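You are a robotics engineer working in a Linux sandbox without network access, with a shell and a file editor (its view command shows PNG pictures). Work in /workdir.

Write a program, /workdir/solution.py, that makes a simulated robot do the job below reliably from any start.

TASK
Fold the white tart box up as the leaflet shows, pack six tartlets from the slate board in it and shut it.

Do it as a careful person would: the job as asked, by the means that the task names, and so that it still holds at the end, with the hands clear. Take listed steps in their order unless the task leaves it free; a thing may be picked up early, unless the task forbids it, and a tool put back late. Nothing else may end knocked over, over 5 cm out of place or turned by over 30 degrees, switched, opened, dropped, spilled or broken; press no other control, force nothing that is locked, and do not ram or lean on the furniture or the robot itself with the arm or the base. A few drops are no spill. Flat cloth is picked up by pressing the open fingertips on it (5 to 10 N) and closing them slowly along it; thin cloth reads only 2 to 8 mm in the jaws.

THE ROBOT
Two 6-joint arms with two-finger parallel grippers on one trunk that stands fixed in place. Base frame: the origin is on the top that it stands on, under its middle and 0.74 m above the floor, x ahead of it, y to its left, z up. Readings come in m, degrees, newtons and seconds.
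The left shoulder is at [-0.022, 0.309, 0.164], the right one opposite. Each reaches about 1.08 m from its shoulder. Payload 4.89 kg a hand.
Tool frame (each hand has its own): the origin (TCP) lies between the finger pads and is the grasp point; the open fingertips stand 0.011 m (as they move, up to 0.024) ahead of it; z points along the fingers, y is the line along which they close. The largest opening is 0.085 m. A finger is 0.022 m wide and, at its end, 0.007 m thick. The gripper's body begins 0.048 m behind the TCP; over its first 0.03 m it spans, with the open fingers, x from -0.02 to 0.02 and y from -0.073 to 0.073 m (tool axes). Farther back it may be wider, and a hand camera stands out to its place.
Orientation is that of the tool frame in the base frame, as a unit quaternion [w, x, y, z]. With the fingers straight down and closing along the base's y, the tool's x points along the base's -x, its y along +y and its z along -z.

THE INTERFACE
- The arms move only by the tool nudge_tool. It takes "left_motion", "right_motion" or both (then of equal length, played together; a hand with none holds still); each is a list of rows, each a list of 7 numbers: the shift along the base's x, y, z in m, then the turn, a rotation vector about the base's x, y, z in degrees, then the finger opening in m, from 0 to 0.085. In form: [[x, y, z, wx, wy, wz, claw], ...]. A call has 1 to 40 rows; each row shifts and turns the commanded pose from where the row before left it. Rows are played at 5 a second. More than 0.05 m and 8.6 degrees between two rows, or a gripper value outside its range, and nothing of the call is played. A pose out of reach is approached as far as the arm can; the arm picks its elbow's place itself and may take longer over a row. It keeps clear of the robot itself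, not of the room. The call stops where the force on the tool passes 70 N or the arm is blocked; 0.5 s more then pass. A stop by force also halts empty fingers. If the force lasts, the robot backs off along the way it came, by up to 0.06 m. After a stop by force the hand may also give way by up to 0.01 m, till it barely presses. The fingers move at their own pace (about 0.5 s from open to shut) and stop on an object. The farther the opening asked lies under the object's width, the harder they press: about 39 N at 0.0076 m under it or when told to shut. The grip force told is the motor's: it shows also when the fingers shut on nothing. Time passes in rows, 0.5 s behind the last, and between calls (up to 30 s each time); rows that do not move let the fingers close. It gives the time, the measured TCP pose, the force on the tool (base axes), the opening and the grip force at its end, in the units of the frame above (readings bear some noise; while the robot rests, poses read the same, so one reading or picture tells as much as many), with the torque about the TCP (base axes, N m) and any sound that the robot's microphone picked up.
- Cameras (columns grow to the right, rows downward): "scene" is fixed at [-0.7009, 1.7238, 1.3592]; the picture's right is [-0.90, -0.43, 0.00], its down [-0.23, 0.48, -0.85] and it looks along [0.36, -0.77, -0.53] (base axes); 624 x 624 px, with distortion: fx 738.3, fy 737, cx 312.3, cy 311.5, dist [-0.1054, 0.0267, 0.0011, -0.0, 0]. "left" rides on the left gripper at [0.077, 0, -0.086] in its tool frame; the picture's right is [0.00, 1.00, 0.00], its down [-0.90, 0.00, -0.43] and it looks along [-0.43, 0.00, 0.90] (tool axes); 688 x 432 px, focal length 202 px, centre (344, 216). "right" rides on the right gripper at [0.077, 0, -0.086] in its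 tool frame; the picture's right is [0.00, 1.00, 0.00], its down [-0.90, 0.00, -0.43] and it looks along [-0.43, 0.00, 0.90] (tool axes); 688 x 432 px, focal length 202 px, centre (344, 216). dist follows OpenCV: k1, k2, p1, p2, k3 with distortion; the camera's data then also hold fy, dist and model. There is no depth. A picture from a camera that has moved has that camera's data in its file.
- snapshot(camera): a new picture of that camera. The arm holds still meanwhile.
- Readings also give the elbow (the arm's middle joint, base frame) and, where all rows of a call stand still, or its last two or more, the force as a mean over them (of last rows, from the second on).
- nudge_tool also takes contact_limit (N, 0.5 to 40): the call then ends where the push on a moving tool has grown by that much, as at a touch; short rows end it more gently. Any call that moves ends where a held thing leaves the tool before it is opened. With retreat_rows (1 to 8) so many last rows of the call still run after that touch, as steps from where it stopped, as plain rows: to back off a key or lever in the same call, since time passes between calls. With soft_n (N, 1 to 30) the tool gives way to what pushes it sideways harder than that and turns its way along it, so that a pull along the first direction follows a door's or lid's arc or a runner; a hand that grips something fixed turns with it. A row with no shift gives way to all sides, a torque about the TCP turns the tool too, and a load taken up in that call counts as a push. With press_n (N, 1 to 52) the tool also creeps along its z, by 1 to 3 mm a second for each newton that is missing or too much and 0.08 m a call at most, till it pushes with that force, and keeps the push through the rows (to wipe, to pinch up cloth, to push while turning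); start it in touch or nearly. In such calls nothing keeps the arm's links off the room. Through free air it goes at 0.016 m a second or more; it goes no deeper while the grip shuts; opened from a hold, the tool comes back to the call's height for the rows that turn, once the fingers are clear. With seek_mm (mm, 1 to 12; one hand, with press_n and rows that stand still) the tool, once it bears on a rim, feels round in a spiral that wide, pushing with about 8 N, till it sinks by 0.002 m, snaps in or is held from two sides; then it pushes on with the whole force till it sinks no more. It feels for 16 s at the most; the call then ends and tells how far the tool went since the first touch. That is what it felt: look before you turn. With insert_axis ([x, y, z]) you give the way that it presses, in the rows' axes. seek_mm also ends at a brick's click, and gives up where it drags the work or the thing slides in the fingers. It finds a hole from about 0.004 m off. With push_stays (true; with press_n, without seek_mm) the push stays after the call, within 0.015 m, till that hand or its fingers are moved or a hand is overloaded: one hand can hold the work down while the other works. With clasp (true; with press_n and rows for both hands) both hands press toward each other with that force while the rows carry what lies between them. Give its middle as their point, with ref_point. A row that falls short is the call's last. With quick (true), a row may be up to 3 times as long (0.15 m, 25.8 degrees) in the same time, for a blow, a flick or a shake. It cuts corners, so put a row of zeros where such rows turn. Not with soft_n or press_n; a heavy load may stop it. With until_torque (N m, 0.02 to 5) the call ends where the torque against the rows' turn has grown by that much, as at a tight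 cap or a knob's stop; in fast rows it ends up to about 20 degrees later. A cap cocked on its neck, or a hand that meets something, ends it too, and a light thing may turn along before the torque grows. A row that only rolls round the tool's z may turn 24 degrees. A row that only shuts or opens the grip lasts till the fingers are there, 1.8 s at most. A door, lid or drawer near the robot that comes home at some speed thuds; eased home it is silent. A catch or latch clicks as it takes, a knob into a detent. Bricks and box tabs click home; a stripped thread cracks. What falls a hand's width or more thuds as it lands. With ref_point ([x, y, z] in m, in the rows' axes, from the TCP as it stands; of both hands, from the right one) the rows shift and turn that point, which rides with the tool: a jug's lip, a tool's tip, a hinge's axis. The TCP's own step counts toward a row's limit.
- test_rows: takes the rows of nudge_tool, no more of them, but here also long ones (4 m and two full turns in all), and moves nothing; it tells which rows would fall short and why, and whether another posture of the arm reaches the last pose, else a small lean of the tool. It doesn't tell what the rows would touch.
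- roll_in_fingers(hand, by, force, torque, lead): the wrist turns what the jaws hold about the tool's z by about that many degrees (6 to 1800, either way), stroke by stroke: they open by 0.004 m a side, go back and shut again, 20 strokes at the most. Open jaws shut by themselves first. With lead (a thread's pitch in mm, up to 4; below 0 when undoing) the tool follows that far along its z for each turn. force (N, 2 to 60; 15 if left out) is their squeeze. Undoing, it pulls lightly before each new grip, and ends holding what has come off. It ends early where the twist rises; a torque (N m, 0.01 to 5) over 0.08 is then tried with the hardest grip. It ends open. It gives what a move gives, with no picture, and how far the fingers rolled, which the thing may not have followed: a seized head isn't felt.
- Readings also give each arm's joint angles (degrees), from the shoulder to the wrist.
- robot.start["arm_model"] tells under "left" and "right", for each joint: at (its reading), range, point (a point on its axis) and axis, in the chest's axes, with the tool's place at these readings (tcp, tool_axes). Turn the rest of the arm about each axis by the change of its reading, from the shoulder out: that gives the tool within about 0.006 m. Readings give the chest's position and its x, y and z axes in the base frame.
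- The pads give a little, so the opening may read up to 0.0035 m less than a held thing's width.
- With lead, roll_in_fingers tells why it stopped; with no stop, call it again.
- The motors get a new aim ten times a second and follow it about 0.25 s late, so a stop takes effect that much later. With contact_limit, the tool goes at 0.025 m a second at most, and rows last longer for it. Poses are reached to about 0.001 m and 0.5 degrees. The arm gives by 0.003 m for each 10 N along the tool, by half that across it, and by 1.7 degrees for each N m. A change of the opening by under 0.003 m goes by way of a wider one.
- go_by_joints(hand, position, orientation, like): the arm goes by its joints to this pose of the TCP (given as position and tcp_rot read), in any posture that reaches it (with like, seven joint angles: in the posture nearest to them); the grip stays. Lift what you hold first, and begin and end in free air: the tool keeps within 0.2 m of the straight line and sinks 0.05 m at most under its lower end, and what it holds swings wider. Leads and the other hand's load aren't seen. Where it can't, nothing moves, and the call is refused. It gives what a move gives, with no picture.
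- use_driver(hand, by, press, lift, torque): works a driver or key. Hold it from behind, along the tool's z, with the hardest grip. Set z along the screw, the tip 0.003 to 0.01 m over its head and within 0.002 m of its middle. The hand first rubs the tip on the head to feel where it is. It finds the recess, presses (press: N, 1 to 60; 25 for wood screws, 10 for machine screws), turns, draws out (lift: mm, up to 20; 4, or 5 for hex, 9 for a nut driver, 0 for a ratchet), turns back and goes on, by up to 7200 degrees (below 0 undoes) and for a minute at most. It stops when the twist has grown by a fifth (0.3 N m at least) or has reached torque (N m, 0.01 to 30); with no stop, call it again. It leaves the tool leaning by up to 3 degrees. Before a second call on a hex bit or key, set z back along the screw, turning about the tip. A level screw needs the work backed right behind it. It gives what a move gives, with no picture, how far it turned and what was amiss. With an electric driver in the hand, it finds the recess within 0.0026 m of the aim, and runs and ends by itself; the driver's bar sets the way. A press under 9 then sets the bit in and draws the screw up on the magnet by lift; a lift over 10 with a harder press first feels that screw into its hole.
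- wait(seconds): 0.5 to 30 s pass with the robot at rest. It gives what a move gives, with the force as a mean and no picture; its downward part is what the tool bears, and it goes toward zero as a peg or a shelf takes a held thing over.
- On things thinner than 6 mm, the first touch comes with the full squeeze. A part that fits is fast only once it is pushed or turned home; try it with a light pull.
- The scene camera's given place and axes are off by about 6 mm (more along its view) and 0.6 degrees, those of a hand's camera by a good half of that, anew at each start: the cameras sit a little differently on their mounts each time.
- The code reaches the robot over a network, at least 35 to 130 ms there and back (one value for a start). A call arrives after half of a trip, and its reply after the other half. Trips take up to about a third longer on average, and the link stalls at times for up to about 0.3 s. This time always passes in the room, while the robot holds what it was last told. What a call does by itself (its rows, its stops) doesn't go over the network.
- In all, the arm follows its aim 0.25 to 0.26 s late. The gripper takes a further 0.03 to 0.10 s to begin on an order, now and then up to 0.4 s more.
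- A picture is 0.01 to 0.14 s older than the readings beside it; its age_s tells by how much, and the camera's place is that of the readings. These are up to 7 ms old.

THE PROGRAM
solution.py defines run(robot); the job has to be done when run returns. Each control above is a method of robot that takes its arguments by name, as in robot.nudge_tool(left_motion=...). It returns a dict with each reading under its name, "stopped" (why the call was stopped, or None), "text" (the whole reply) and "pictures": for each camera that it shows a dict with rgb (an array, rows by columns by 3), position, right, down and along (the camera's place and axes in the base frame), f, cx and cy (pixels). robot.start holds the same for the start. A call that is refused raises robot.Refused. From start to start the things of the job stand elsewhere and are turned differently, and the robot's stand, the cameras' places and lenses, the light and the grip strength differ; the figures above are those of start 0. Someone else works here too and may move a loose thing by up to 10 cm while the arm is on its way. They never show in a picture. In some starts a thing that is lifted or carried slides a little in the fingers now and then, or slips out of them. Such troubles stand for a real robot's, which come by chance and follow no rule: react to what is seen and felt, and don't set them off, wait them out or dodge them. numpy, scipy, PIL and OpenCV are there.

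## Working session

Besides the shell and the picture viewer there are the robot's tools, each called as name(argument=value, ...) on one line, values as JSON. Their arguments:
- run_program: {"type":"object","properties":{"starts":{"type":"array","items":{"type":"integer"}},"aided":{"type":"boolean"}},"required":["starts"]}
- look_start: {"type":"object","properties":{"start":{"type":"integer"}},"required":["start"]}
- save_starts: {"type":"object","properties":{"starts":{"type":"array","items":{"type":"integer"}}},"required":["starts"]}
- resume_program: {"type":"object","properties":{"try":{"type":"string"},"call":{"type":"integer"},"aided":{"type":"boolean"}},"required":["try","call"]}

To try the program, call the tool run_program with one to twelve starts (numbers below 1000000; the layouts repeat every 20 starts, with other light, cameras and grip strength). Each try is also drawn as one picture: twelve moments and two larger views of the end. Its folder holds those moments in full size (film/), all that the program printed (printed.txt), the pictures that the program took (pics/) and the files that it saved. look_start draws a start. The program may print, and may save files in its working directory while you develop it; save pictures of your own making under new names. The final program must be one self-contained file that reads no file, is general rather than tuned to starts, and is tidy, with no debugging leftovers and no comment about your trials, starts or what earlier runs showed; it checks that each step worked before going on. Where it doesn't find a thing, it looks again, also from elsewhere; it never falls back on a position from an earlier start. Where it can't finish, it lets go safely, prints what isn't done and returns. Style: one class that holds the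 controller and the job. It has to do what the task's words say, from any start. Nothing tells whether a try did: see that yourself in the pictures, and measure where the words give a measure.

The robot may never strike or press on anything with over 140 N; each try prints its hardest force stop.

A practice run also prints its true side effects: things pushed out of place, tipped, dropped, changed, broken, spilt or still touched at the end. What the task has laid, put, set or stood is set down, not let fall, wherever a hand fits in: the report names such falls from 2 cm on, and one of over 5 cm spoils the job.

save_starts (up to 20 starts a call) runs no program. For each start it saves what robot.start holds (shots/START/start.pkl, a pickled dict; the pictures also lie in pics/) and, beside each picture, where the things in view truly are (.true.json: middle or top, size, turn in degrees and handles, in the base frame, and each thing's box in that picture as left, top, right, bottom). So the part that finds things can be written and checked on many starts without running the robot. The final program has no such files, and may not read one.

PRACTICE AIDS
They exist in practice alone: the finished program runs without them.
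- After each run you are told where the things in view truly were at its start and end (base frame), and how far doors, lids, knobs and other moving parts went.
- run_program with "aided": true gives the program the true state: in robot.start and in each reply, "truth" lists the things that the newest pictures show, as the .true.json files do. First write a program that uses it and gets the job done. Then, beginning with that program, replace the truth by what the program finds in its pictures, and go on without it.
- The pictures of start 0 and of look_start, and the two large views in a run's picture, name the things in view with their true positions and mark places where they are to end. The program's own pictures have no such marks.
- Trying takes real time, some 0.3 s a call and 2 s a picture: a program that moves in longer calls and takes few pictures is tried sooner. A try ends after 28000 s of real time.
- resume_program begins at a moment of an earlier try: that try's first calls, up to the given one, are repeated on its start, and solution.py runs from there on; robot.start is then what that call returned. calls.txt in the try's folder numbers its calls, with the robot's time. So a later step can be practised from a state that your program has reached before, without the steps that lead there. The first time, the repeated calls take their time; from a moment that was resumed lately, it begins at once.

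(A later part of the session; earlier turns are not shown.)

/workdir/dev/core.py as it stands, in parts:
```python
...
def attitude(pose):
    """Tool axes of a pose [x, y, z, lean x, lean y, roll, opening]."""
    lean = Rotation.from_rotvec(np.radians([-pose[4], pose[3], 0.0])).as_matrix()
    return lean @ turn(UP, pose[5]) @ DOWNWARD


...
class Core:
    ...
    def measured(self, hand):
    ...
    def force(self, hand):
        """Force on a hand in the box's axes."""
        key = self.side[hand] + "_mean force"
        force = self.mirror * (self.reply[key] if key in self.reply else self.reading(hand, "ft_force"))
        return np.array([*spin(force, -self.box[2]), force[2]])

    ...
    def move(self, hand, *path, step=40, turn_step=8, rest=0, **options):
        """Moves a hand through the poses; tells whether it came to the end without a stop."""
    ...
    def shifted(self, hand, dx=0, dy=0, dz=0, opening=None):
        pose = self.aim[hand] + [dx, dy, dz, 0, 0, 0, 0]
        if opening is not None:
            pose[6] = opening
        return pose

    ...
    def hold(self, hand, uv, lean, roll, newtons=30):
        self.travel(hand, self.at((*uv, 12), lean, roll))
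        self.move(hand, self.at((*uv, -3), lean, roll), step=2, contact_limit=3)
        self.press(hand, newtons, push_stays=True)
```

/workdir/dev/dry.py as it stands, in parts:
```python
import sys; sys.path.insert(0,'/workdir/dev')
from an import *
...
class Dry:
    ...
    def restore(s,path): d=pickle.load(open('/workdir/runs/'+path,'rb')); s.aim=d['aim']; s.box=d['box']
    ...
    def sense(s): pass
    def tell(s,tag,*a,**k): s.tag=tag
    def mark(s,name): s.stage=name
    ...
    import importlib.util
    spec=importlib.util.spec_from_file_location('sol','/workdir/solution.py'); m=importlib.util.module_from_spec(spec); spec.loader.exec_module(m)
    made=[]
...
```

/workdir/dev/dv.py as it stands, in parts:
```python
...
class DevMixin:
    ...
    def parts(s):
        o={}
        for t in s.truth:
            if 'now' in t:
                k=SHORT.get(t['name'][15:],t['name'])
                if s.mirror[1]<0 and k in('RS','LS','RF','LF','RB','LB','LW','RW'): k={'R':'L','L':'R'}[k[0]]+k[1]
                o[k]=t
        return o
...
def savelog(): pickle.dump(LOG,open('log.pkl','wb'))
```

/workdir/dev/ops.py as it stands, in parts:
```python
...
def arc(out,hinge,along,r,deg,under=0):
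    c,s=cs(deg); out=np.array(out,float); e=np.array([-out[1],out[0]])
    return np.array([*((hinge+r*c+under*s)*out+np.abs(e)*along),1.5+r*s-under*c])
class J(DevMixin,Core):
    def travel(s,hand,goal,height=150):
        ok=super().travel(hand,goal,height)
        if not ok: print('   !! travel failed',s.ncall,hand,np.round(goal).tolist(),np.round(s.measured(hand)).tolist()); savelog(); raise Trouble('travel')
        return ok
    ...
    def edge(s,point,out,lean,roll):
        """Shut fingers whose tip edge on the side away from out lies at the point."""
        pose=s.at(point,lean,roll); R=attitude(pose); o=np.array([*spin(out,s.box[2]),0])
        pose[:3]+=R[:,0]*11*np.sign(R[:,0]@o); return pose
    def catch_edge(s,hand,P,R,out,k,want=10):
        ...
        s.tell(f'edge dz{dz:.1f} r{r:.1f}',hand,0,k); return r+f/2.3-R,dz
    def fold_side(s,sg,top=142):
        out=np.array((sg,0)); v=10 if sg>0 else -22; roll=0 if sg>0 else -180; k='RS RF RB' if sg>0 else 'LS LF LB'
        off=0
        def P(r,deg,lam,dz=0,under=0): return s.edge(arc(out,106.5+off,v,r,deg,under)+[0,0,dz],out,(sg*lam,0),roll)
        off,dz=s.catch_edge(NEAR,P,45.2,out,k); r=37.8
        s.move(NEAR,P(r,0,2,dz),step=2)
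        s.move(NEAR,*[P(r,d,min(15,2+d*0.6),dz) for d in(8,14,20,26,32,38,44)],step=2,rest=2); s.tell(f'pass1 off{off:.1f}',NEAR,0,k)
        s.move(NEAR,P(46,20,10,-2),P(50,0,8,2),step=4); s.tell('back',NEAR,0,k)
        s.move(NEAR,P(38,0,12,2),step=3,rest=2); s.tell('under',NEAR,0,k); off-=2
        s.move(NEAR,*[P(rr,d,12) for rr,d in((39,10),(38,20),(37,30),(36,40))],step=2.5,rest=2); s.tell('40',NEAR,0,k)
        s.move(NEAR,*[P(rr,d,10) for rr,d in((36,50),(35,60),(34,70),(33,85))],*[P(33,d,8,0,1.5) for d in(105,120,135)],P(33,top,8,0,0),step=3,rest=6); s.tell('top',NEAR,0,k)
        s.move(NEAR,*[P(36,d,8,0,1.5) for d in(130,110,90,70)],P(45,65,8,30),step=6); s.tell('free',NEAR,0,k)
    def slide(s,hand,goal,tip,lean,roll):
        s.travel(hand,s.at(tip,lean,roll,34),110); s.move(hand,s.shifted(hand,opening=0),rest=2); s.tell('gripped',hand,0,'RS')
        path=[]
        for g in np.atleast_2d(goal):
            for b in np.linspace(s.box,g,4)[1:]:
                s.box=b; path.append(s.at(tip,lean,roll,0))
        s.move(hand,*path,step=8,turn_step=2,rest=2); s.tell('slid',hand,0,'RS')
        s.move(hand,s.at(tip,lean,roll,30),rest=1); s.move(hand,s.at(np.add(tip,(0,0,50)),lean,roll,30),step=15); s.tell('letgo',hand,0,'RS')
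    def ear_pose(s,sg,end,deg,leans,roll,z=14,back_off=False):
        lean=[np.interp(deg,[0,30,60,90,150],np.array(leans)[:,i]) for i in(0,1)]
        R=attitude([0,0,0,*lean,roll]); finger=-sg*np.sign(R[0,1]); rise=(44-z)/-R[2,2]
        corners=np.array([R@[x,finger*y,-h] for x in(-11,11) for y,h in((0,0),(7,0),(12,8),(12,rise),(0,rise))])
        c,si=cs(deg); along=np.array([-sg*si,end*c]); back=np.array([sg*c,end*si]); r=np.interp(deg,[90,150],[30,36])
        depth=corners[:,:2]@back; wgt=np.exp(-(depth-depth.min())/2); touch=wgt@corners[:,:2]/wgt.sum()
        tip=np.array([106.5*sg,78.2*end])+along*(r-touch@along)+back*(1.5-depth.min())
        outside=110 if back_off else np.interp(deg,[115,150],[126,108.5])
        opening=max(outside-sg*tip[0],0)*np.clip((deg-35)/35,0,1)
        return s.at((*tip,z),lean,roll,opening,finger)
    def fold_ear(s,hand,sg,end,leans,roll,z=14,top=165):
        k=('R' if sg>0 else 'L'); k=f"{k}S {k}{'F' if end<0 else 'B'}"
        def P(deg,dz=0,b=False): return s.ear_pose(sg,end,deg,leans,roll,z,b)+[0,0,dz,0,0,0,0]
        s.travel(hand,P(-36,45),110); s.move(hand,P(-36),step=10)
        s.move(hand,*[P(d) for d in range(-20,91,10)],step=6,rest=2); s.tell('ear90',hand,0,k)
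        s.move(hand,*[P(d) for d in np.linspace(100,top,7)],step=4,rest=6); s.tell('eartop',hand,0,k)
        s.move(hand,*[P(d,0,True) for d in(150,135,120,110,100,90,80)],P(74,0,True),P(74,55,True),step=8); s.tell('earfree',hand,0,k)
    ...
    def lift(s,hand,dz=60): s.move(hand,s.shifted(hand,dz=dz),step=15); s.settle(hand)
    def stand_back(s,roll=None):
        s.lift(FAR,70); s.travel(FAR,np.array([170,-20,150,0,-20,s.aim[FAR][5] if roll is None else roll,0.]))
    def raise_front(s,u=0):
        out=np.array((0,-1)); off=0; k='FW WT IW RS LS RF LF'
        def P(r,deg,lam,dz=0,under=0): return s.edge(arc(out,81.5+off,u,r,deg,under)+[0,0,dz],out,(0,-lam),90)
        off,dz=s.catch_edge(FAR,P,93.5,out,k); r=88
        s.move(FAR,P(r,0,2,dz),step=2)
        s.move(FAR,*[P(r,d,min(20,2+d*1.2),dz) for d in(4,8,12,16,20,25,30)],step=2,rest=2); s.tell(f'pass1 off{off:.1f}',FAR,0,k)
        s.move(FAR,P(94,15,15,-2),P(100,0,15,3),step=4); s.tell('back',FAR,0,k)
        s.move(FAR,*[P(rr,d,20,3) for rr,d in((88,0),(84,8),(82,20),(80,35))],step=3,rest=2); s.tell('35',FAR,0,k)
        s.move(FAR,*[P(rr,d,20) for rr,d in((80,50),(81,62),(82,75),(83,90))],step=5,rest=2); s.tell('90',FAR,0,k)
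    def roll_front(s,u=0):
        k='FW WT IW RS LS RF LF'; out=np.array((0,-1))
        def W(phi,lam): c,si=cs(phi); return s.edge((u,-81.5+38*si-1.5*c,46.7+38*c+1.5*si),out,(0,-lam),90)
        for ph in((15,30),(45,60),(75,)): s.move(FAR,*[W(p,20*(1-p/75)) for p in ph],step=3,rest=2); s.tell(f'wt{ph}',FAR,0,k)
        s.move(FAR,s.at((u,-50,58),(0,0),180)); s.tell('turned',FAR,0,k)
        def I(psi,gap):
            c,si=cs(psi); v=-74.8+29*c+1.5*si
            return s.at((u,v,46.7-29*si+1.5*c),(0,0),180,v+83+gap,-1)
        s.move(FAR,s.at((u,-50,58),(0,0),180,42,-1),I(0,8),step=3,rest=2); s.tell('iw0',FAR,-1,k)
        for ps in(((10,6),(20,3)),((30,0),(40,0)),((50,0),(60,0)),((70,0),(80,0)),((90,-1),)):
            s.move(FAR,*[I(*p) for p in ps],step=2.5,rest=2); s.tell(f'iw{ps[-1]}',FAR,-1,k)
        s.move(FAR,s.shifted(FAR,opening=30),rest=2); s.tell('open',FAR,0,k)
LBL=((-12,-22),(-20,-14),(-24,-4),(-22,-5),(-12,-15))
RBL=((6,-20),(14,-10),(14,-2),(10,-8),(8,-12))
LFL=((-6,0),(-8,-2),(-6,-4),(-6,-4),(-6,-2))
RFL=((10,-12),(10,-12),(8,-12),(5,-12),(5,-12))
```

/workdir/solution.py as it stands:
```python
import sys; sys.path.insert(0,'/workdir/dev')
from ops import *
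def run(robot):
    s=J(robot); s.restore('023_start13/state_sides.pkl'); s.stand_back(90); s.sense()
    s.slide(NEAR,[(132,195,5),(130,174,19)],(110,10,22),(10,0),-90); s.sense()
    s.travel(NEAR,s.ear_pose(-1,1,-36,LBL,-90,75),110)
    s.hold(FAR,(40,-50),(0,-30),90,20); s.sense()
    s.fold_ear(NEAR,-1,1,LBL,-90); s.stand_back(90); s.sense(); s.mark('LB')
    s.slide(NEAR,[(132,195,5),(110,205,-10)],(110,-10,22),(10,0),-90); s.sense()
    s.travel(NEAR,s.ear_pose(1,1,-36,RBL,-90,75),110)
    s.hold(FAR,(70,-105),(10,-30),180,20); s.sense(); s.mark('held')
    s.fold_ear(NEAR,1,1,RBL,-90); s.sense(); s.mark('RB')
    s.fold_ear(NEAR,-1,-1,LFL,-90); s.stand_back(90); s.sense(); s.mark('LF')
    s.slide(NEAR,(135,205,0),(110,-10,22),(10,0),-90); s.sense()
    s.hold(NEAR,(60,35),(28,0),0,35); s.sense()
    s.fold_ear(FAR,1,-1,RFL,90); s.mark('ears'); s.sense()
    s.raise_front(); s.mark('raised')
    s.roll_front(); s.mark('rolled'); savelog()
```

```bash
cd /workdir; python3 - <<'E'
s=open('solution.py').read()
a=s.index("    s.slide(NEAR,(135,205,0)")
s=s[:a]+"""    s.hold(NEAR,(-50,20),(10,-20),45,20); s.sense()
    s.fold_ear(FAR,1,-1,RFL,90); s.stand_back(90); s.lift(NEAR); s.sense(); s.mark('ears')
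    s.slide(NEAR,(130,205,0),(110,0,22),(10,0),-90); s.sense()
    s.hold(NEAR,(65,40),(28,0),0,35); s.sense(); s.mark('P3')
    s.raise_front(); s.mark('raised')
    s.roll_front(); s.mark('rolled'); savelog()
"""
open('solution.py','w').write(s)
E
python3 dev/dry.py 7
```

```text
raised:roll_front far leaf 6 [130, 142, 81, 0, 0, 180, 26]
94 calls
```

resume_program(try="023_start13", call=77, aided=true)

```text
start 13: the program ran to its end; ended at 424 s after 135 calls; force stops 0; side effects: tart box is still touched; picture: runs/028_start13/film.png
truly, at the start (base frame, m): white tart box middle [0.066, 0.167, 0.002], turned -11.0 degrees; tartlet middle [0.216, -0.138, 0.021], turned 109.0 degrees; white tart box inside top [0.066, 0.169, 0.003], turned -11.0 degrees; tartlet middle [0.231, -0.216, 0.021], turned 156.0 degrees; tartlet middle [0.155, -0.231, 0.021], turned 62.0 degrees; tartlet middle [0.078, -0.246, 0.021], turned -32.0 degrees; tartlet middle [0.063, -0.167, 0.021], turned -79.0 degrees; tartlet middle [0.14, -0.152, 0.021], turned 15.0 degrees; tart box leaflet middle [0.451, 0.106, 0.133], turned -95.0 degrees; white tart box right front ear middle [0.171, 0.037, 0.002], turned to -0.0 degrees (shut 90.0, open 0.0); white tart box right side middle [0.192, 0.142, 0.002], turned to 0.0 degrees (shut 90.0, open 0.0); slate board middle [0.147, -0.192, 0.006], turned -79.0 degrees; white tart box right back ear middle [0.213, 0.243, 0.002], turned to 0.0 degrees (shut 90.0, open 0.0); white tart box wall top middle [0.04, 0.04, 0.002], turned to -0.0 degrees (shut 90.0, open 0.0); white tart box inner wall middle [0.035, 0.015, 0.002], turned to 0.0 degrees (shut 90.0, open 0.0); white tart box front wall middle [0.045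, 0.065, 0.002], turned to -0.0 degrees (shut 90.0, open 0.0)
truly, at the end (base frame, m): white tart box middle [0.131, 0.206, 0.002], turned -1.0 degrees; white tart box inside top [0.131, 0.208, 0.003], turned -1.0 degrees; tartlet middle [0.231, -0.216, 0.021], turned 156.0 degrees; tartlet middle [0.155, -0.231, 0.021], turned 62.0 degrees; tartlet middle [0.063, -0.167, 0.021], turned -79.0 degrees; white tart box right back ear middle [0.218, 0.285, 0.028], turned to 85.8 degrees (shut 90.0, open 0.0); white tart box front wall middle [0.13, 0.102, 0.002], turned to 0.2 degrees (shut 90.0, open 0.0); white tart box right side middle [0.242, 0.205, 0.024], turned to 79.1 degrees (shut 90.0, open 0.0); white tart box wall top middle [0.13, 0.076, 0.002], turned to -0.2 degrees (shut 90.0, open 0.0); white tart box left front ear middle [0.048, 0.126, 0.029], turned to 84.6 degrees (shut 90.0, open 0.0); white tart box right front ear middle [0.213, 0.126, 0.029], turned to 87.8 degrees (shut 90.0, open 0.0); white tart box inner wall middle [0.129, 0.05, 0.002], turned to -0.1 degrees (shut 90.0, open 0.0); white tart box back wall middle [0.133, 0.31, 0.002], turned to 0.3 degrees (shut 90.0, open 0.0); white tart box left side middle [0.021, 0.207, 0.024], turned to 79.8 degrees (shut 90.0, open 0.0); white tart box left back ear middle [0.047, 0.288, 0.028], turned to 83.8 degrees (shut 90.0, open 0.0); white tart box right lid wing middle [0.253, 0.411, 0.002], turned to 0.0 degrees (shut 90.0, open 0.0)
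truly, parts that move: white tart box right front ear turns from 90 (shut) to 0 (open) degrees: -0 at the start, -1 to 163.5 on the way, 87.8 at the end; white tart box right side turns from 90 (shut) to 0 (open) degrees: 0 at the start, 0 to 87.7 on the way, 79.1 at the end; white tart box right back ear turns from 90 (shut) to 0 (open) degrees: 0 at the start, -1.1 to 158.4 on the way, 85.8 at the end; white tart box wall top turns from 90 (shut) to 0 (open) degrees: -0 at the start, -0.2 to 0.6 on the way, -0.2 at the end; white tart box inner wall turns from 90 (shut) to 0 (open) degrees: 0 at the start, -0.1 to 0 on the way, -0.1 at the end; white tart box front wall turns from 90 (shut) to 0 (open) degrees: -0 at the start, -0.1 to 0.7 on the way, 0.2 at the end; white tart box left side turns from 90 (shut) to 0 (open) degrees: 79.6 at the start, 73.5 to 85 on the way, 79.8 at the end; white tart box left front ear turns from 90 (shut) to 0 (open) degrees: -1.1 at the start, -1.1 to 159.6 on the way, 84.6 at the end
 
== LF at call 75
85:ear90 [102.1, -88.9, 12.5] F[-0.0, -1.0, 0.0] w45.2 RS=82 RF=92 [111.0, 204.8, -9.8] 
86:eartop [101.2, -49.7, 13.9] F[2.0, -1.6, -0.4] w14.6 RS=88 RF=164 [110.8, 204.8, -9.7] 
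87:earfree [97.7, -97.3, 69.2] F[-0.5, -0.6, -0.7] w25.5 RS=79 RF=88 [111.0, 204.4, -9.9] 
== ears at call 97
102:gripped [109.5, 0.0, 19.6] F[-0.1, 0.1, 0.5] w2.9 RS=80 [111.0, 204.3, -9.9] 
103:slid [109.5, -0.4, 19.6] F[0.2, 0.3, -0.1] w2.9 RS=80 [129.9, 205.0, 0.0] 
105:letgo [109.1, 1.0, 71.3] F[0.5, -0.6, 0.2] w30.3 RS=79 [129.9, 205.0, 0.0] 
== P3 at call 111
119:edge dz-1.0 r92.5 [-1.7, -186.4, 0.0] F[-1.1, -8.6, 5.6] w0.0 FW=0 WT=0 IW=-0 RS=79 RF=88 LF=85 [130.6, 205.6, -0.3] 
121:pass1 off2.8 [-0.8, -170.2, 39.9] F[-0.1, -0.2, 0.1] w0.0 FW=0 WT=-0 IW=-0 RS=79 RF=88 LF=85 [130.9, 206.8, -0.6] 
122:back [-1.0, -194.0, 2.8] F[-2.3, 2.0, 6.1] w0.0 FW=0 WT=-0 IW=-0 RS=79 RF=88 LF=85 [130.9, 206.6, -0.8] 
123:35 [-1.3, -158.4, 44.7] F[0.2, 0.0, -0.2] w0.0 FW=0 WT=-0 IW=-0 RS=79 RF=88 LF=85 [130.9, 206.3, -0.7] 
124:90 [-1.4, -94.6, 80.2] F[0.0, 0.1, -0.0] w0.0 FW=0 WT=-0 IW=-0 RS=79 LS=80 RF=88 LF=85 [131.2, 206.4, -0.8] 
== raised at call 124
125:wt(15, 30) [-0.4, -74.5, 77.3] F[0.1, -0.1, -0.1] w0.0 FW=0 WT=-0 IW=-0 RS=79 LS=80 RF=88 LF=85 [131.2, 206.4, -0.8] 
126:wt(45, 60) [-1.3, -59.6, 65.3] F[-0.3, -0.1, -0.4] w0.0 FW=0 WT=-0 IW=-0 RS=79 LS=80 RF=88 LF=85 [131.2, 206.4, -0.8] 
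127:wt(75,) [-0.9, -55.5, 56.5] F[-0.2, -0.4, -0.4] w0.0 FW=0 WT=-0 IW=-0 RS=79 LS=80 RF=88 LF=85 [131.2, 206.2, -0.6] 
128:turned [-1.4, -49.8, 56.6] F[0.6, 0.4, 0.0] w0.0 FW=0 WT=-0 IW=-0 RS=79 LS=80 RF=88 LF=85 [131.2, 206.2, -0.6] 
129:iw0 [-1.0, -44.5, 47.8] F[0.1, -0.1, -0.1] w45.8 FW=0 WT=-0 IW=-0 RS=79 LS=80 RF=88 LF=85 [131.2, 206.2, -0.6] 
130:iw(20, 3) [-1.9, -45.6, 37.0] F[0.1, 0.1, 0.1] w38.7 FW=0 WT=-0 IW=-0 RS=79 LS=80 RF=88 LF=85 [131.2, 206.2, -0.6] 
131:iw(40, 0) [-1.9, -50.4, 28.3] F[0.1, -0.0, 0.1] w31.8 FW=0 WT=-0 IW=-0 RS=79 LS=80 RF=88 LF=85 [131.2, 206.0, -0.6] 
132:iw(60, 0) [-1.1, -57.4, 21.5] F[-0.2, -0.3, 0.3] w23.9 FW=0 WT=-0 IW=-0 RS=79 LS=80 RF=88 LF=85 [131.2, 206.0, -0.6] 
133:iw(80, 0) [-1.8, -66.4, 17.4] F[-0.4, 0.0, -0.2] w14.5 FW=0 WT=-0 IW=-0 RS=79 LS=80 RF=88 LF=85 [131.2, 206.0, -0.6] 
134:iw(90, -1) [-1.1, -70.9, 16.7] F[0.2, 0.1, 0.1] w9.3 FW=0 WT=-0 IW=-0 RS=79 LS=80 RF=88 LF=85 [131.2, 206.0, -0.6] 
135:open [-1.1, -75.5, 17.4] F[0.2, 0.1, 0.1] w29.9 FW=0 WT=-0 IW=-0 RS=79 LS=80 RF=88 LF=85 [131.2, 206.0, -0.6] 
== rolled at call 135
```

```bash
cd /workdir; grep -v "gripped\|slid\|ear90" runs/028_start13/printed.txt | head -n 18 | cut -c1-160
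```

```text
15:letgo [108.7, 10.6, 70.7] F[0.3, -0.5, 0.5] w29.8 RS=79 [129.8, 175.0, 18.8] 
32:eartop [-98.5, 61.1, 13.2] F[-1.6, 0.8, -0.8] w20.5 LS=78 LB=156 [131.0, 176.0, 18.6] 
33:earfree [-94.2, 101.1, 65.5] F[0.3, -0.2, 0.6] w28.5 LS=74 LB=84 [131.8, 177.4, 17.8] 
== LB at call 38
46:letgo [111.4, -11.4, 71.0] F[-0.1, 0.9, -0.6] w30.2 RS=79 [111.0, 204.9, -10.0] 
== held at call 56
61:eartop [99.8, 59.0, 12.8] F[0.2, 0.3, -0.3] w16.5 RS=81 RB=158 [110.0, 204.5, -9.7] tilt1
62:earfree [98.3, 101.2, 66.8] F[-0.1, 1.0, -0.6] w25.5 RS=72 RB=86 [108.4, 203.6, -8.9] 
== RB at call 62
67:eartop [-100.5, -53.3, 13.6] F[-1.7, -0.8, -0.1] w15.5 LS=83 LF=160 [111.0, 205.2, -9.8] 
68:earfree [-98.6, -100.3, 68.7] F[-0.5, -0.2, -0.3] w24.6 LS=80 LF=85 [111.0, 205.2, -9.8] 
== LF at call 75
86:eartop [101.2, -49.7, 13.9] F[2.0, -1.6, -0.4] w14.6 RS=88 RF=164 [110.8, 204.8, -9.7] 
87:earfree [97.7, -97.3, 69.2] F[-0.5, -0.6, -0.7] w25.5 RS=79 RF=88 [111.0, 204.4, -9.9] 
== ears at call 97
105:letgo [109.1, 1.0, 71.3] F[0.5, -0.6, 0.2] w30.3 RS=79 [129.9, 205.0, 0.0] 
== P3 at call 111
119:edge dz-1.0 r92.5 [-1.7, -186.4, 0.0] F[-1.1, -8.6, 5.6] w0.0 FW=0 WT=0 IW=-0 RS=79 RF=88 LF=85 [130.6, 205.6, -0.3] 
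```

```bash
cd /workdir; cat > solution.py <<'E'
import sys; sys.path.insert(0,'/workdir/dev')
from ops import *
def run(robot):
    s=J(robot); s.restore('028_start13/state_P3.pkl')
    out=np.array((0,-1)); off=0; u=0
    def P(r,deg,lam,dz=0,under=0): return s.edge(arc(out,81.5+off,u,r,deg,under)+[0,0,dz],out,(0,-lam),90)
    def st():
        A=s.parts(); p=s.measured(FAR); R=attitude(p); z=(p[:3]+R@[0,0,24])[2]
        return f"{A['FW']['now']:.1f},{A['WT']['now']:.1f},{A['IW']['now']:.1f} z{z:.1f} F{np.round(s.force(FAR)[1:]).astype(int).tolist()}"
    for lam0,extra in((2,3),(8,3)):
        off=0; s.sense(); off,dz=s.catch_edge(FAR,P,93.5,out,'IW',12); r=93.5-12/2.3-extra
        s.move(FAR,P(r,0,lam0,dz),step=1.5,rest=2); o=[st()]
        for d in(1.5,3,5,8,12,16,22,30):
            s.move(FAR,P(r,d,min(20,lam0+d*1.2),dz),step=2); o.append(st())
        print(' | '.join(o))
        if s.parts()['FW']['now']>10: break
        s.move(FAR,P(100,15,10))
E
```

```text
(no output)
```

resume_program(try="028_start13", call=188, aided=true)

```text
start 13: the program ran to its end; ended at 417 s after 39 calls; force stops 0; side effects: tart box is still touched; picture: runs/029_start13/film.png
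truly, at the start (base frame, m): white tart box middle [0.066, 0.167, 0.002], turned -11.0 degrees; tartlet middle [0.216, -0.138, 0.021], turned 109.0 degrees; white tart box inside top [0.066, 0.169, 0.003], turned -11.0 degrees; tartlet middle [0.231, -0.216, 0.021], turned 156.0 degrees; tartlet middle [0.155, -0.231, 0.021], turned 62.0 degrees; tartlet middle [0.078, -0.246, 0.021], turned -32.0 degrees; tartlet middle [0.063, -0.167, 0.021], turned -79.0 degrees; tartlet middle [0.14, -0.152, 0.021], turned 15.0 degrees; tart box leaflet middle [0.451, 0.106, 0.133], turned -95.0 degrees; white tart box right front ear middle [0.171, 0.037, 0.002], turned to -0.0 degrees (shut 90.0, open 0.0); white tart box right side middle [0.192, 0.142, 0.002], turned to 0.0 degrees (shut 90.0, open 0.0); slate board middle [0.147, -0.192, 0.006], turned -79.0 degrees; white tart box right back ear middle [0.213, 0.243, 0.002], turned to 0.0 degrees (shut 90.0, open 0.0); white tart box wall top middle [0.04, 0.04, 0.002], turned to -0.0 degrees (shut 90.0, open 0.0); white tart box inner wall middle [0.035, 0.015, 0.002], turned to 0.0 degrees (shut 90.0, open 0.0); white tart box front wall middle [0.045, 0.065, 0.002], turned to -0.0 degrees (shut 90.0, open 0.0)
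truly, at the end (base frame, m): white tart box middle [0.132, 0.208, 0.002], turned -2.0 degrees; white tart box inside top [0.132, 0.209, 0.003], turned -2.0 degrees; tartlet middle [0.231, -0.216, 0.021], turned 156.0 degrees; tartlet middle [0.063, -0.167, 0.021], turned -79.0 degrees; white tart box right back ear middle [0.22, 0.285, 0.028], turned to 84.9 degrees (shut 90.0, open 0.0); white tart box right side middle [0.243, 0.204, 0.024], turned to 79.1 degrees (shut 90.0, open 0.0); white tart box inner wall middle [0.127, 0.052, 0.002], turned to -0.6 degrees (shut 90.0, open 0.0); white tart box wall top middle [0.127, 0.077, 0.002], turned to -0.7 degrees (shut 90.0, open 0.0); white tart box back wall middle [0.135, 0.312, 0.002], turned to 0.3 degrees (shut 90.0, open 0.0); white tart box front wall middle [0.128, 0.103, 0.002], turned to 0.6 degrees (shut 90.0, open 0.0); white tart box right front ear middle [0.212, 0.125, 0.029], turned to 87.3 degrees (shut 90.0, open 0.0); white tart box left front ear middle [0.047, 0.13, 0.029], turned to 85.8 degrees (shut 90.0, open 0.0); white tart box left back ear middle [0.049, 0.291, 0.028], turned to 84.9 degrees (shut 90.0, open 0.0); white tart box right lid wing middle [0.258, 0.41, 0.002], turned to 0.0 degrees (shut 90.0, open 0.0); white tart box lid middle [0.139, 0.411, 0.002], turned to -0.3 degrees (shut 90.0, open 0.0); white tart box left side middle [0.021, 0.211, 0.024], turned to 79.8 degrees (shut 90.0, open 0.0)
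truly, parts that move: white tart box right front ear turns from 90 (shut) to 0 (open) degrees: -0 at the start, -1 to 162.7 on the way, 87.3 at the end; white tart box right side turns from 90 (shut) to 0 (open) degrees: 0 at the start, 0 to 89.7 on the way, 79.1 at the end; white tart box right back ear turns from 90 (shut) to 0 (open) degrees: 0 at the start, -1.1 to 158.6 on the way, 84.9 at the end; white tart box wall top turns from 90 (shut) to 0 (open) degrees: -0 at the start, -0.7 to 10.9 on the way, -0.7 at the end; white tart box inner wall turns from 90 (shut) to 0 (open) degrees: 0 at the start, -0.6 to 10.2 on the way, -0.6 at the end; white tart box front wall turns from 90 (shut) to 0 (open) degrees: -0 at the start, -0.1 to 6.8 on the way, 0.6 at the end; white tart box left side turns from 90 (shut) to 0 (open) degrees: 79.6 at the start, 74.6 to 85.4 on the way, 79.8 at the end; white tart box left front ear turns from 90 (shut) to 0 (open) degrees: -1.1 at the start, -1.1 to 159.2 on the way, 85.8 at the end
7:edge dz-1.5 r90.5 [-1.6, -186.6, 0.2] F[1.6, -13.8, 6.4] w0.2 IW=0 [130.9, 203.0, 0.0] 
-0.0,0.2,0.0 z0.1 F[-18, 8] | 0.4,0.2,0.0 z0.5 F[-15, 2] | 1.0,0.2,0.0 z0.9 F[-14, 0] | 2.8,0.6,0.2 z4.1 F[-14, 0] | 3.9,2.6,2.1 z8.3 F[-11, 1] | 4.4,5.6,5.0 z12.8 F[-14, 1] | 5.2,8.5,8.0 z18.1 F[-16, 3] | 6.8,10.9,10.2 z26.3 F[-11, 0] | 0.5,-0.5,-0.3 z38.2 F[2, 0]
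29:edge dz0.4 r90.9 [-1.9, -186.7, 0.2] F[-0.4, -12.5, 3.3] w0.2 IW=-0 [131.9, 206.4, -1.3] 
1.5,-0.4,-0.3 z1.2 F[-20, 14] | 1.9,-0.3,-0.3 z1.6 F[-20, 8] | 2.3,-0.2,-0.3 z1.9 F[-17, 2] | 2.8,0.5,0.0 z2.9 F[-15, 0] | 3.3,2.5,2.0 z6.3 F[-16, 0] | 4.2,6.6,6.0 z13.8 F[-14, 2] | 4.3,10.0,9.4 z19.0 F[-15, 3] | 0.6,-0.7,-0.6 z27.8 F[-1, 1] | 0.6,-0.7,-0.6 z39.1 F[1, 0]
```

```bash
cd /workdir; cat > solution.py <<'E'
import sys; sys.path.insert(0,'/workdir/dev')
from ops import *
def run(robot):
    s=J(robot); s.restore('028_start13/state_P3.pkl')
    out=np.array((0,-1)); off=0; u=0
    def P(r,deg,lam,dz=0,under=0): return s.edge(arc(out,81.5+off,u,r,deg,under)+[0,0,dz],out,(0,-lam),90)
    def st():
        A=s.parts(); p=s.measured(FAR); R=attitude(p); z=(p[:3]+R@[0,0,24])[2]
        return f"{A['FW']['now']:.0f},{A['WT']['now']:.0f},{A['IW']['now']:.0f} z{z:.0f} F{np.round(s.force(FAR)[1:]).astype(int).tolist()}"
    s.sense(); off,dz=s.catch_edge(FAR,P,93.5,out,'IW',12); r=85.3
    s.move(FAR,P(r,0,2,dz),step=1.5,rest=2); o=[st()]
    for rr,d,lam in((r,3,5),(r,6,9),(r-.5,9,13),(r-1,12,18),(83,15,23),(81,18,28),(78,22,28),(75,27,28),(73,34,28),(73,44,28),(76,56,25),(80,72,22),(83,90,20)):
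        s.move(FAR,P(rr,d,lam,dz),step=2.5); o.append(st())
    print(' | '.join(o)); s.tell('up',FAR); s.mark('raised'); s.sense()
    s.roll_front(); s.mark('rolled'); savelog()
E
```

```text
(no output)
```

resume_program(try="028_start13", call=188, aided=true)

```text
start 13: the simulator could not run this start; take another
```

```bash
cd /workdir; ls runs | tail -n 3; ls runs/030* 2>/dev/null; cat runs/030*/printed.txt 2>/dev/null | cut -c1-900
```

```text
028_start13
029_start13
030_start13
log.pkl
printed.txt
solution.py
state_raised.pkl
state_rolled.pkl
7:edge dz-1.6 r90.5 [-1.6, -186.7, 0.2] F[1.2, -13.1, 6.2] w0.2 IW=0 [130.9, 203.0, 0.0] 
-0,0,0 z0 F[-18, 8] | 1,0,0 z2 F[-14, 0] | 3,1,1 z5 F[-13, 0] | 4,3,3 z9 F[-15, 0] | 4,6,5 z13 F[-12, 1] | 4,9,8 z16 F[-16, 2] | 0,15,15 z19 F[-18, 4] | -0,17,24 z25 F[-19, 8] | -0,16,38 z32 F[-14, 11] | -0,2,18 z35 F[-1, 0] | -0,2,18 z44 F[0, 0] | -0,2,18 z56 F[0, -1] | -0,2,18 z71 F[0, 0] | -0,2,18 z79 F[0, 0]
21:up [-1.5, -93.2, 78.6] F[-0.1, 0.1, -0.5] w0.2 RB=85 RS=79 FW=-0 WT=2 BW=0 IW=18 LF=86 RF=87 LB=85 LS=80 RW=0 [132.2, 206.2, -1.2] 
== raised at call 21
22:wt(15, 30) [-0.9, -73.1, 77.3] F[-0.0, -0.1, -0.1] w0.2 FW=-0 WT=2 IW=18 RS=79 LS=80 RF=87 LF=86 [132.2, 206.0, -1.2] 
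23:wt(45, 60) [-2.0, -60.4, 65.8] F[0.3, 0.3, -0.1] w0.2 FW=-0 WT=2 IW=18 RS=79 LS=80 RF=87 LF=86 [132.2, 206.0, -1.2] 
24:wt(75,) [-2.0, -54.8, 57.2] F[0.5, 0.0, 0.1] w0.2 FW=-0 WT=2 IW=18 RS=79 LS=80 RF=87 LF=86 [132.2, 205.8, -1.2] 
25:turned [-2.2, -48.9, 57.2] F[-0.3, -0.2, -0.8] w0.2 FW=-0 WT=2 IW=18 RS=79 LS=80 RF=87 LF=86 [132.2, 205.6, -1.3] 
26:iw0 [-1.9, -44.9, 47.6] F[0.2, -0.0, -0.0] w45.0 FW=-0 WT=2 IW=18 RS=79 LS=80 RF=87 LF=86 [132.2, 205.6, -1.3] 
27:iw(20, 3) [-2.2, -45.8, 38.1] F[0.0, 0.1, -0.2] w39.0 FW=-0 WT=2 IW=18 RS=79 LS=80 RF=87 LF=86 [132.2, 205.6, -1.3] 
28:iw(40, 0) [-2.6, -49.9, 28.6] F[-0.3, 0.2, -0.2] w30.9 FW=-0 WT=2 IW=18 RS=79 LS=80 RF=87 LF=86 [132.2, 205.6, -1.3] 
29:iw(60, 0) [-1.8, -57.9, 22.1] F[-0.3, 0.1, 0.1] w23.4 FW=-0 WT=2 IW=18 RS=79 LS=80 RF=87 LF=86 [132.2, 205.4, -1.3] 
30:iw(80, 0) [-2.2, -67.3, 18.5] F[0.2, 0.1, -0.1] w14.8 FW=-0 WT=2 IW=18 RS=79 LS=80 RF=87 LF=86 [132.2, 205.4, -1.3] 
31:iw(90, -1) [-1.9, -72.9, 17.4] F[-0.1, -0.1, -0.0] w9.5 FW=-0 WT=2 IW=18 RS=79 LS=80 RF=87 LF=86 [132.2, 205.4, -1.3] 
32:open [-1.9, -77.6, 18.2] F[0.1, -0.0, -0.2] w29.3 FW=-0 WT=2 IW=18 RS=79 LS=80 RF=87 LF=86 [132.2, 205.4, -1.3] 
== rolled at call 32
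```

```bash
cd /workdir; python3 - <<'E'
s=open('dev/ops.py').read()
a=s.index('    def raise_front('); b=s.index('    def roll_front')
s=s[:a]+'''    def raise_front(s,u=0):
        out=np.array((0,-1)); off=0; k='FW WT IW RS LS RF LF'
        def P(r,deg,lam,dz=0,under=0): return s.edge(arc(out,81.5+off,u,r,deg,under)+[0,0,dz],out,(0,-lam),90)
        off,dz=s.catch_edge(FAR,P,93.5,out,k,12); r=85.3
        s.move(FAR,P(r,0,2,dz),step=1.5,rest=1)
        s.move(FAR,*[P(rr,d,lam,dz) for rr,d,lam in((r,3,5),(r,6,9),(r-.5,9,13),(r-1,12,16),(83,15,18),(81,18,20),(78,22,20),(75,26,20))],step=1.5,rest=2); s.tell(f'pass1 off{off:.1f}',FAR,0,k)
        s.move(FAR,P(84,16,20),P(96,8,20),P(99,0,22,2),step=4); s.tell('back',FAR,0,k); off=(off-2)/2-1
        s.move(FAR,P(84,0,24,2),step=3,rest=2); s.tell('under',FAR,0,k)
        for path in(((81,4),(78.5,15)),((76.5,30),),((75,45),(75,60)),((76,75),(77,95))):
            s.move(FAR,*[P(rr,d,26) for rr,d in path],step=3,rest=2); s.tell(f'{path[-1]}',FAR,0,k)
'''+s[b:]
s=s.replace("-81.5+38*si-1.5*c,46.7+38*c+1.5*si),out,(0,-lam),90)","-81.5+34*si-1.5*c,46.7+34*c+1.5*si),out,(0,-lam),90)").replace("for ph in((15,30),(45,60),(75,))","for ph in((30,),(45,60),(75,))").replace("W(p,20*(1-p/75))","W(p,26*(1-p/75))")
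open('dev/ops.py','w').write(s)
E
cat > solution.py <<'E'
import sys; sys.path.insert(0,'/workdir/dev')
from ops import *
def run(robot):
    s=J(robot); s.restore('028_start13/state_P3.pkl')
    s.raise_front(); s.mark('raised'); s.sense()
    s.roll_front(); s.mark('rolled'); savelog()
E
```

```text
(no output)
```

resume_program(try="028_start13", call=188, aided=true)

```text
start 13: the program ran to its end; ended at 427 s after 26 calls; force stops 0; side effects: tart box is still touched; tart box inner is still touched; picture: runs/031_start13/film.png
truly, at the start (base frame, m): white tart box middle [0.066, 0.167, 0.002], turned -11.0 degrees; tartlet middle [0.216, -0.138, 0.021], turned 109.0 degrees; white tart box inside top [0.066, 0.169, 0.003], turned -11.0 degrees; tartlet middle [0.231, -0.216, 0.021], turned 156.0 degrees; tartlet middle [0.155, -0.231, 0.021], turned 62.0 degrees; tartlet middle [0.078, -0.246, 0.021], turned -32.0 degrees; tartlet middle [0.063, -0.167, 0.021], turned -79.0 degrees; tartlet middle [0.14, -0.152, 0.021], turned 15.0 degrees; tart box leaflet middle [0.451, 0.106, 0.133], turned -95.0 degrees; white tart box right front ear middle [0.171, 0.037, 0.002], turned to -0.0 degrees (shut 90.0, open 0.0); white tart box right side middle [0.192, 0.142, 0.002], turned to 0.0 degrees (shut 90.0, open 0.0); slate board middle [0.147, -0.192, 0.006], turned -79.0 degrees; white tart box right back ear middle [0.213, 0.243, 0.002], turned to 0.0 degrees (shut 90.0, open 0.0); white tart box wall top middle [0.04, 0.04, 0.002], turned to -0.0 degrees (shut 90.0, open 0.0); white tart box inner wall middle [0.035, 0.015, 0.002], turned to 0.0 degrees (shut 90.0, open 0.0); white tart box front wall middle [0.045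, 0.065, 0.002], turned to -0.0 degrees (shut 90.0, open 0.0)
truly, at the end (base frame, m): white tart box middle [0.132, 0.205, 0.001], turned -2.0 degrees; tartlet middle [0.216, -0.138, 0.021], turned 109.0 degrees; white tart box inside top [0.132, 0.207, 0.003], turned -2.0 degrees; tartlet middle [0.231, -0.216, 0.021], turned 156.0 degrees; tartlet middle [0.155, -0.231, 0.021], turned 62.0 degrees; tartlet middle [0.063, -0.167, 0.021], turned -79.0 degrees; white tart box wall top middle [0.13, 0.125, 0.049], turned to 35.6 degrees (shut 90.0, open 0.0); white tart box inner wall middle [0.13, 0.138, 0.033], turned to 114.7 degrees (shut 90.0, open 0.0); white tart box front wall middle [0.13, 0.123, 0.024], turned to 88.8 degrees (shut 90.0, open 0.0); white tart box right back ear middle [0.216, 0.284, 0.025], turned to 84.9 degrees (shut 90.0, open 0.0); white tart box right side middle [0.24, 0.203, 0.024], turned to 86.9 degrees (shut 90.0, open 0.0); white tart box right front ear middle [0.209, 0.125, 0.026], turned to 89.5 degrees (shut 90.0, open 0.0); white tart box back wall middle [0.135, 0.31, 0.002], turned to 0.3 degrees (shut 90.0, open 0.0); white tart box left side middle [0.024, 0.208, 0.024], turned to 86.9 degrees (shut 90.0, open 0.0); white tart box left back ear middle [0.052, 0.288, 0.025], turned to 84.9 degrees (shut 90.0, open 0.0); white tart box right lid wing middle [0.256, 0.408, 0.002], turned to 0.0 degrees (shut 90.0, open 0.0)
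truly, parts that move: white tart box right front ear turns from 90 (shut) to 0 (open) degrees: -0 at the start, -3.1 to 162.7 on the way, 89.5 at the end; white tart box right side turns from 90 (shut) to 0 (open) degrees: 0 at the start, 0 to 135.9 on the way, 86.9 at the end; white tart box right back ear turns from 90 (shut) to 0 (open) degrees: 0 at the start, -3.1 to 158.6 on the way, 84.9 at the end; white tart box wall top turns from 90 (shut) to 0 (open) degrees: -0 at the start, -0 to 44.7 on the way, 35.6 at the end; white tart box inner wall turns from 90 (shut) to 0 (open) degrees: 0 at the start, 0 to 123 on the way, 114.7 at the end; white tart box front wall turns from 90 (shut) to 0 (open) degrees: -0 at the start, -0.1 to 94.9 on the way, 88.8 at the end; white tart box right lid wing turns from 90 (shut) to 0 (open) degrees: 0 at the start, 0 to 0.1 on the way, 0 at the end; white tart box back wall turns from 90 (shut) to 0 (open) degrees: -0 at the start, -0.9 to 0.3 on the way, 0.3 at the end
7:edge dz-2.5 r92.5 [-2.2, -187.8, -0.1] F[-3.0, -10.7, 8.5] w0.2 FW=0 WT=0 IW=0 RS=79 RF=87 LF=86 [131.1, 204.6, -0.8] 
9:pass1 off3.6 [-2.2, -162.8, 27.1] F[0.0, -3.2, -0.5] w0.2 FW=10 WT=10 IW=32 RS=79 RF=87 LF=86 [131.9, 206.9, -1.4] 
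10:back [-1.4, -192.9, 4.1] F[-1.4, 2.0, 10.5] w0.2 FW=7 WT=6 IW=23 RS=79 RF=87 LF=86 [131.9, 206.6, -1.4] 
11:under [-1.8, -177.4, 4.1] F[-0.5, -9.1, 18.0] w0.2 FW=7 WT=6 IW=23 RS=79 RF=87 LF=86 [131.9, 206.6, -1.4] 
12:(78.5, 15) [-2.3, -167.2, 16.5] F[0.4, -1.4, -0.6] w0.2 FW=9 WT=7 IW=24 RS=79 RF=87 LF=86 [132.1, 206.4, -1.3] 
13:(76.5, 30) [-1.0, -158.0, 34.6] F[0.4, -1.7, -1.4] w0.2 FW=18 WT=9 IW=28 RS=79 RF=87 LF=86 [132.1, 206.4, -1.3] 
14:(75, 60) [-1.5, -128.7, 60.3] F[-0.1, -3.1, -0.0] w0.2 FW=47 WT=10 IW=28 RS=79 RF=87 LF=86 [131.9, 206.4, -1.3] 
15:(77, 95) [-1.0, -84.6, 73.9] F[0.8, -1.6, 1.1] w0.2 FW=83 WT=8 IW=25 RS=79 LS=80 RF=88 LF=88 [131.8, 206.2, -1.5] 
== raised at call 15
16:wt(30,) [-1.1, -76.9, 73.6] F[0.2, -2.3, 0.5] w0.2 FW=91 WT=8 IW=24 RS=79 LS=80 RF=93 LF=93 [131.8, 206.2, -1.5] 
17:wt(45, 60) [-1.4, -63.8, 65.6] F[0.8, -2.3, 6.1] w0.2 FW=95 WT=17 IW=39 RS=78 LS=78 RF=118 LF=118 [131.8, 206.0, -1.5] 
18:wt(75,) [-1.2, -59.3, 58.6] F[-0.2, -0.9, 6.4] w0.2 FW=95 WT=30 IW=43 RS=78 LS=77 RF=120 LF=117 [131.8, 206.0, -1.5] 
19:turned [-0.6, -49.9, 59.3] F[2.2, -1.5, 4.3] w0.2 FW=95 WT=30 IW=42 RS=78 LS=76 RF=118 LF=112 [131.8, 206.0, -1.5] 
20:iw0 [-1.3, -41.8, 53.9] F[0.9, 3.5, 11.7] w48.8 FW=94 WT=32 IW=49 RS=78 LS=78 RF=111 LF=110 [131.8, 205.8, -1.6] 
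21:iw(20, 3) [-1.4, -40.0, 47.4] F[-0.8, 7.1, 15.3] w44.6 FW=92 WT=32 IW=61 RS=81 LS=81 RF=110 LF=109 [131.8, 205.8, -1.6] 
22:iw(40, 0) [-1.3, -41.7, 45.1] F[-2.4, 4.6, 30.3] w41.2 FW=92 WT=26 IW=72 RS=82 LS=82 RF=109 LF=108 [131.8, 205.6, -1.4] 
23:iw(60, 0) [-1.5, -58.1, 25.7] F[0.3, 0.8, 9.6] w25.8 FW=90 WT=36 IW=108 RS=85 LS=85 RF=91 LF=90 [131.8, 205.6, -1.4] 
24:iw(80, 0) [-1.5, -65.6, 20.7] F[0.6, 1.9, 7.4] w18.1 FW=90 WT=40 IW=120 RS=87 LS=87 RF=90 LF=90 [131.8, 205.6, -1.4] 
25:iw(90, -1) [-1.4, -69.5, 19.7] F[-0.4, 1.5, 4.9] w14.3 FW=90 WT=45 IW=123 RS=87 LS=87 RF=90 LF=90 [131.8, 205.6, -1.4] 
26:open [-1.5, -75.9, 21.5] F[-0.1, 1.8, 2.1] w30.9 FW=89 WT=36 IW=115 RS=87 LS=87 RF=90 LF=90 [131.8, 205.4, -1.4] 
== rolled at call 26
```

```bash
cd /workdir; python3 - <<'E'
s=open('dev/ops.py').read()
s=s.replace("def fold_side(s,sg,top=142)","def fold_side(s,sg,top=162)")
s=s.replace("*[P(33,d,8,0,1.5) for d in(105,120,135)],P(33,top,8,0,0)","*[P(33,d,6,0,1.5) for d in(105,120,135,150)],P(33,top,4,0,0)")
s=s.replace("for d in(130,110,90,70)],P(45,65,8,30)","for d in(150,130,110,90,75)],P(45,70,8,30)")
s=s.replace("s.move(NEAR,P(38,0,12,2),step=3,rest=2)","s.move(NEAR,P(38,0,10,3),step=3,rest=2)").replace("P(50,0,8,2),step=4","P(50,0,8,3),step=4")
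s=s.replace("outside=110 if back_off","outside=112 if back_off").replace("[126,108.5]","[126,109.5]")
s=s.replace("P(96,8,20),P(99,0,22,2),step=4","P(96,8,18),P(99,0,14,5),step=4").replace("P(84,0,24,2),step=3","P(84,0,14,5),step=3").replace("for path in(((81,4),(78.5,15))","for path in(((81,7),(78.5,15))")
a=s.index('    def roll_front('); b=s.index('LBL=')
s=s[:a]+'''    def roll_front(s,u=0):
        k='FW WT IW RS LS RF LF'
        def T(v,z,lam=0,outer=None): return s.at((u,v,z),(0,-lam),180,0 if outer is None else v-outer,-1)
        s.move(FAR,T(-100,66,15),step=5); s.tell('turned',FAR,-1,k)
        for v,z,lam in((-86,64,15),(-78,63,12),(-72,60,8),(-67,56,4)):
            s.move(FAR,T(v,z,lam),step=2,rest=2); s.tell(f'w{v,z}',FAR,-1,k)
        s.move(FAR,T(-64,58),T(-60,58,0,-92),step=3,rest=2); s.tell('opened',FAR,-1,k)
        for v,z,o in((-61,48,-92),(-61,42,-90),(-61,36,-88),(-62,30,-85),(-66,24,-83.5),(-71,20,-83.5),(-75,18,-82.5)):
            s.move(FAR,T(v,z,0,o),step=2,rest=2); s.tell(f'i{v,z}',FAR,-1,k)
        s.move(FAR,s.shifted(FAR,opening=30),rest=2); s.tell('open',FAR,0,k)
'''+s[b:]
open('dev/ops.py','w').write(s)
E
cat > solution.py <<'E'
import sys; sys.path.insert(0,'/workdir/dev')
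from ops import *
def run(robot):
    s=J(robot); s.restore('020_start13/state_placed.pkl')
    s.hold(FAR,(0,-52),(8,-25),90,35); s.sense()
    s.fold_side(1); s.stand_back(45); s.sense()
    s.slide(NEAR,(104,193,0),(107,10,22),(3,0),-90); s.sense(); s.mark('right')
    s.travel(NEAR,s.at((-168,-22,95),(0,0),-180),110)
    s.hold(FAR,(20,-52),(18,-20),45,35); s.sense()
    s.fold_side(-1); s.stand_back(90); s.sense(); s.mark('sides')
    s.slide(NEAR,[(132,195,5),(130,174,19)],(107,10,22),(3,0),-90); s.sense()
    s.travel(NEAR,s.ear_pose(-1,1,-36,LBL,-90,75),110)
    s.hold(FAR,(40,-50),(0,-30),90,20); s.sense()
    s.fold_ear(NEAR,-1,1,LBL,-90); s.stand_back(90); s.sense(); s.mark('LB')
    s.slide(NEAR,[(132,195,5),(110,205,-10)],(107,-10,22),(3,0),-90); s.sense()
    s.travel(NEAR,s.ear_pose(1,1,-36,RBL,-90,75),110)
    s.hold(FAR,(70,-105),(10,-30),180,20); s.sense(); s.mark('held')
    s.fold_ear(NEAR,1,1,RBL,-90); s.sense(); s.mark('RB')
    s.fold_ear(NEAR,-1,-1,LFL,-90); s.stand_back(90); s.sense(); s.mark('LF')
    s.hold(NEAR,(-50,20),(10,-20),45,20); s.sense()
    s.fold_ear(FAR,1,-1,RFL,90); s.stand_back(90); s.lift(NEAR); s.sense(); s.mark('ears')
    s.slide(NEAR,(130,205,0),(107,0,22),(3,0),-90); s.sense()
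    s.hold(NEAR,(65,40),(28,0),0,35); s.sense(); s.mark('P3')
    s.raise_front(); s.mark('raised'); s.sense()
    s.roll_front(); s.mark('rolled'); savelog()
E
python3 dev/dry.py 5
```

```text
:fold_side near leaf -3 [275, 179, 27, 8, -1, -9, 0]
right:fold_side/catch_edge/travel/travel near leaf 5 [-67, 171, 35, -2, 0, -180, 0]
right:fold_side/catch_edge near leaf 0 [-67, 171, 24, -2, 0, -180, 0]
right:fold_side near leaf -10 [-67, 171, 27, -8, 0, -180, 0]
139 calls
```

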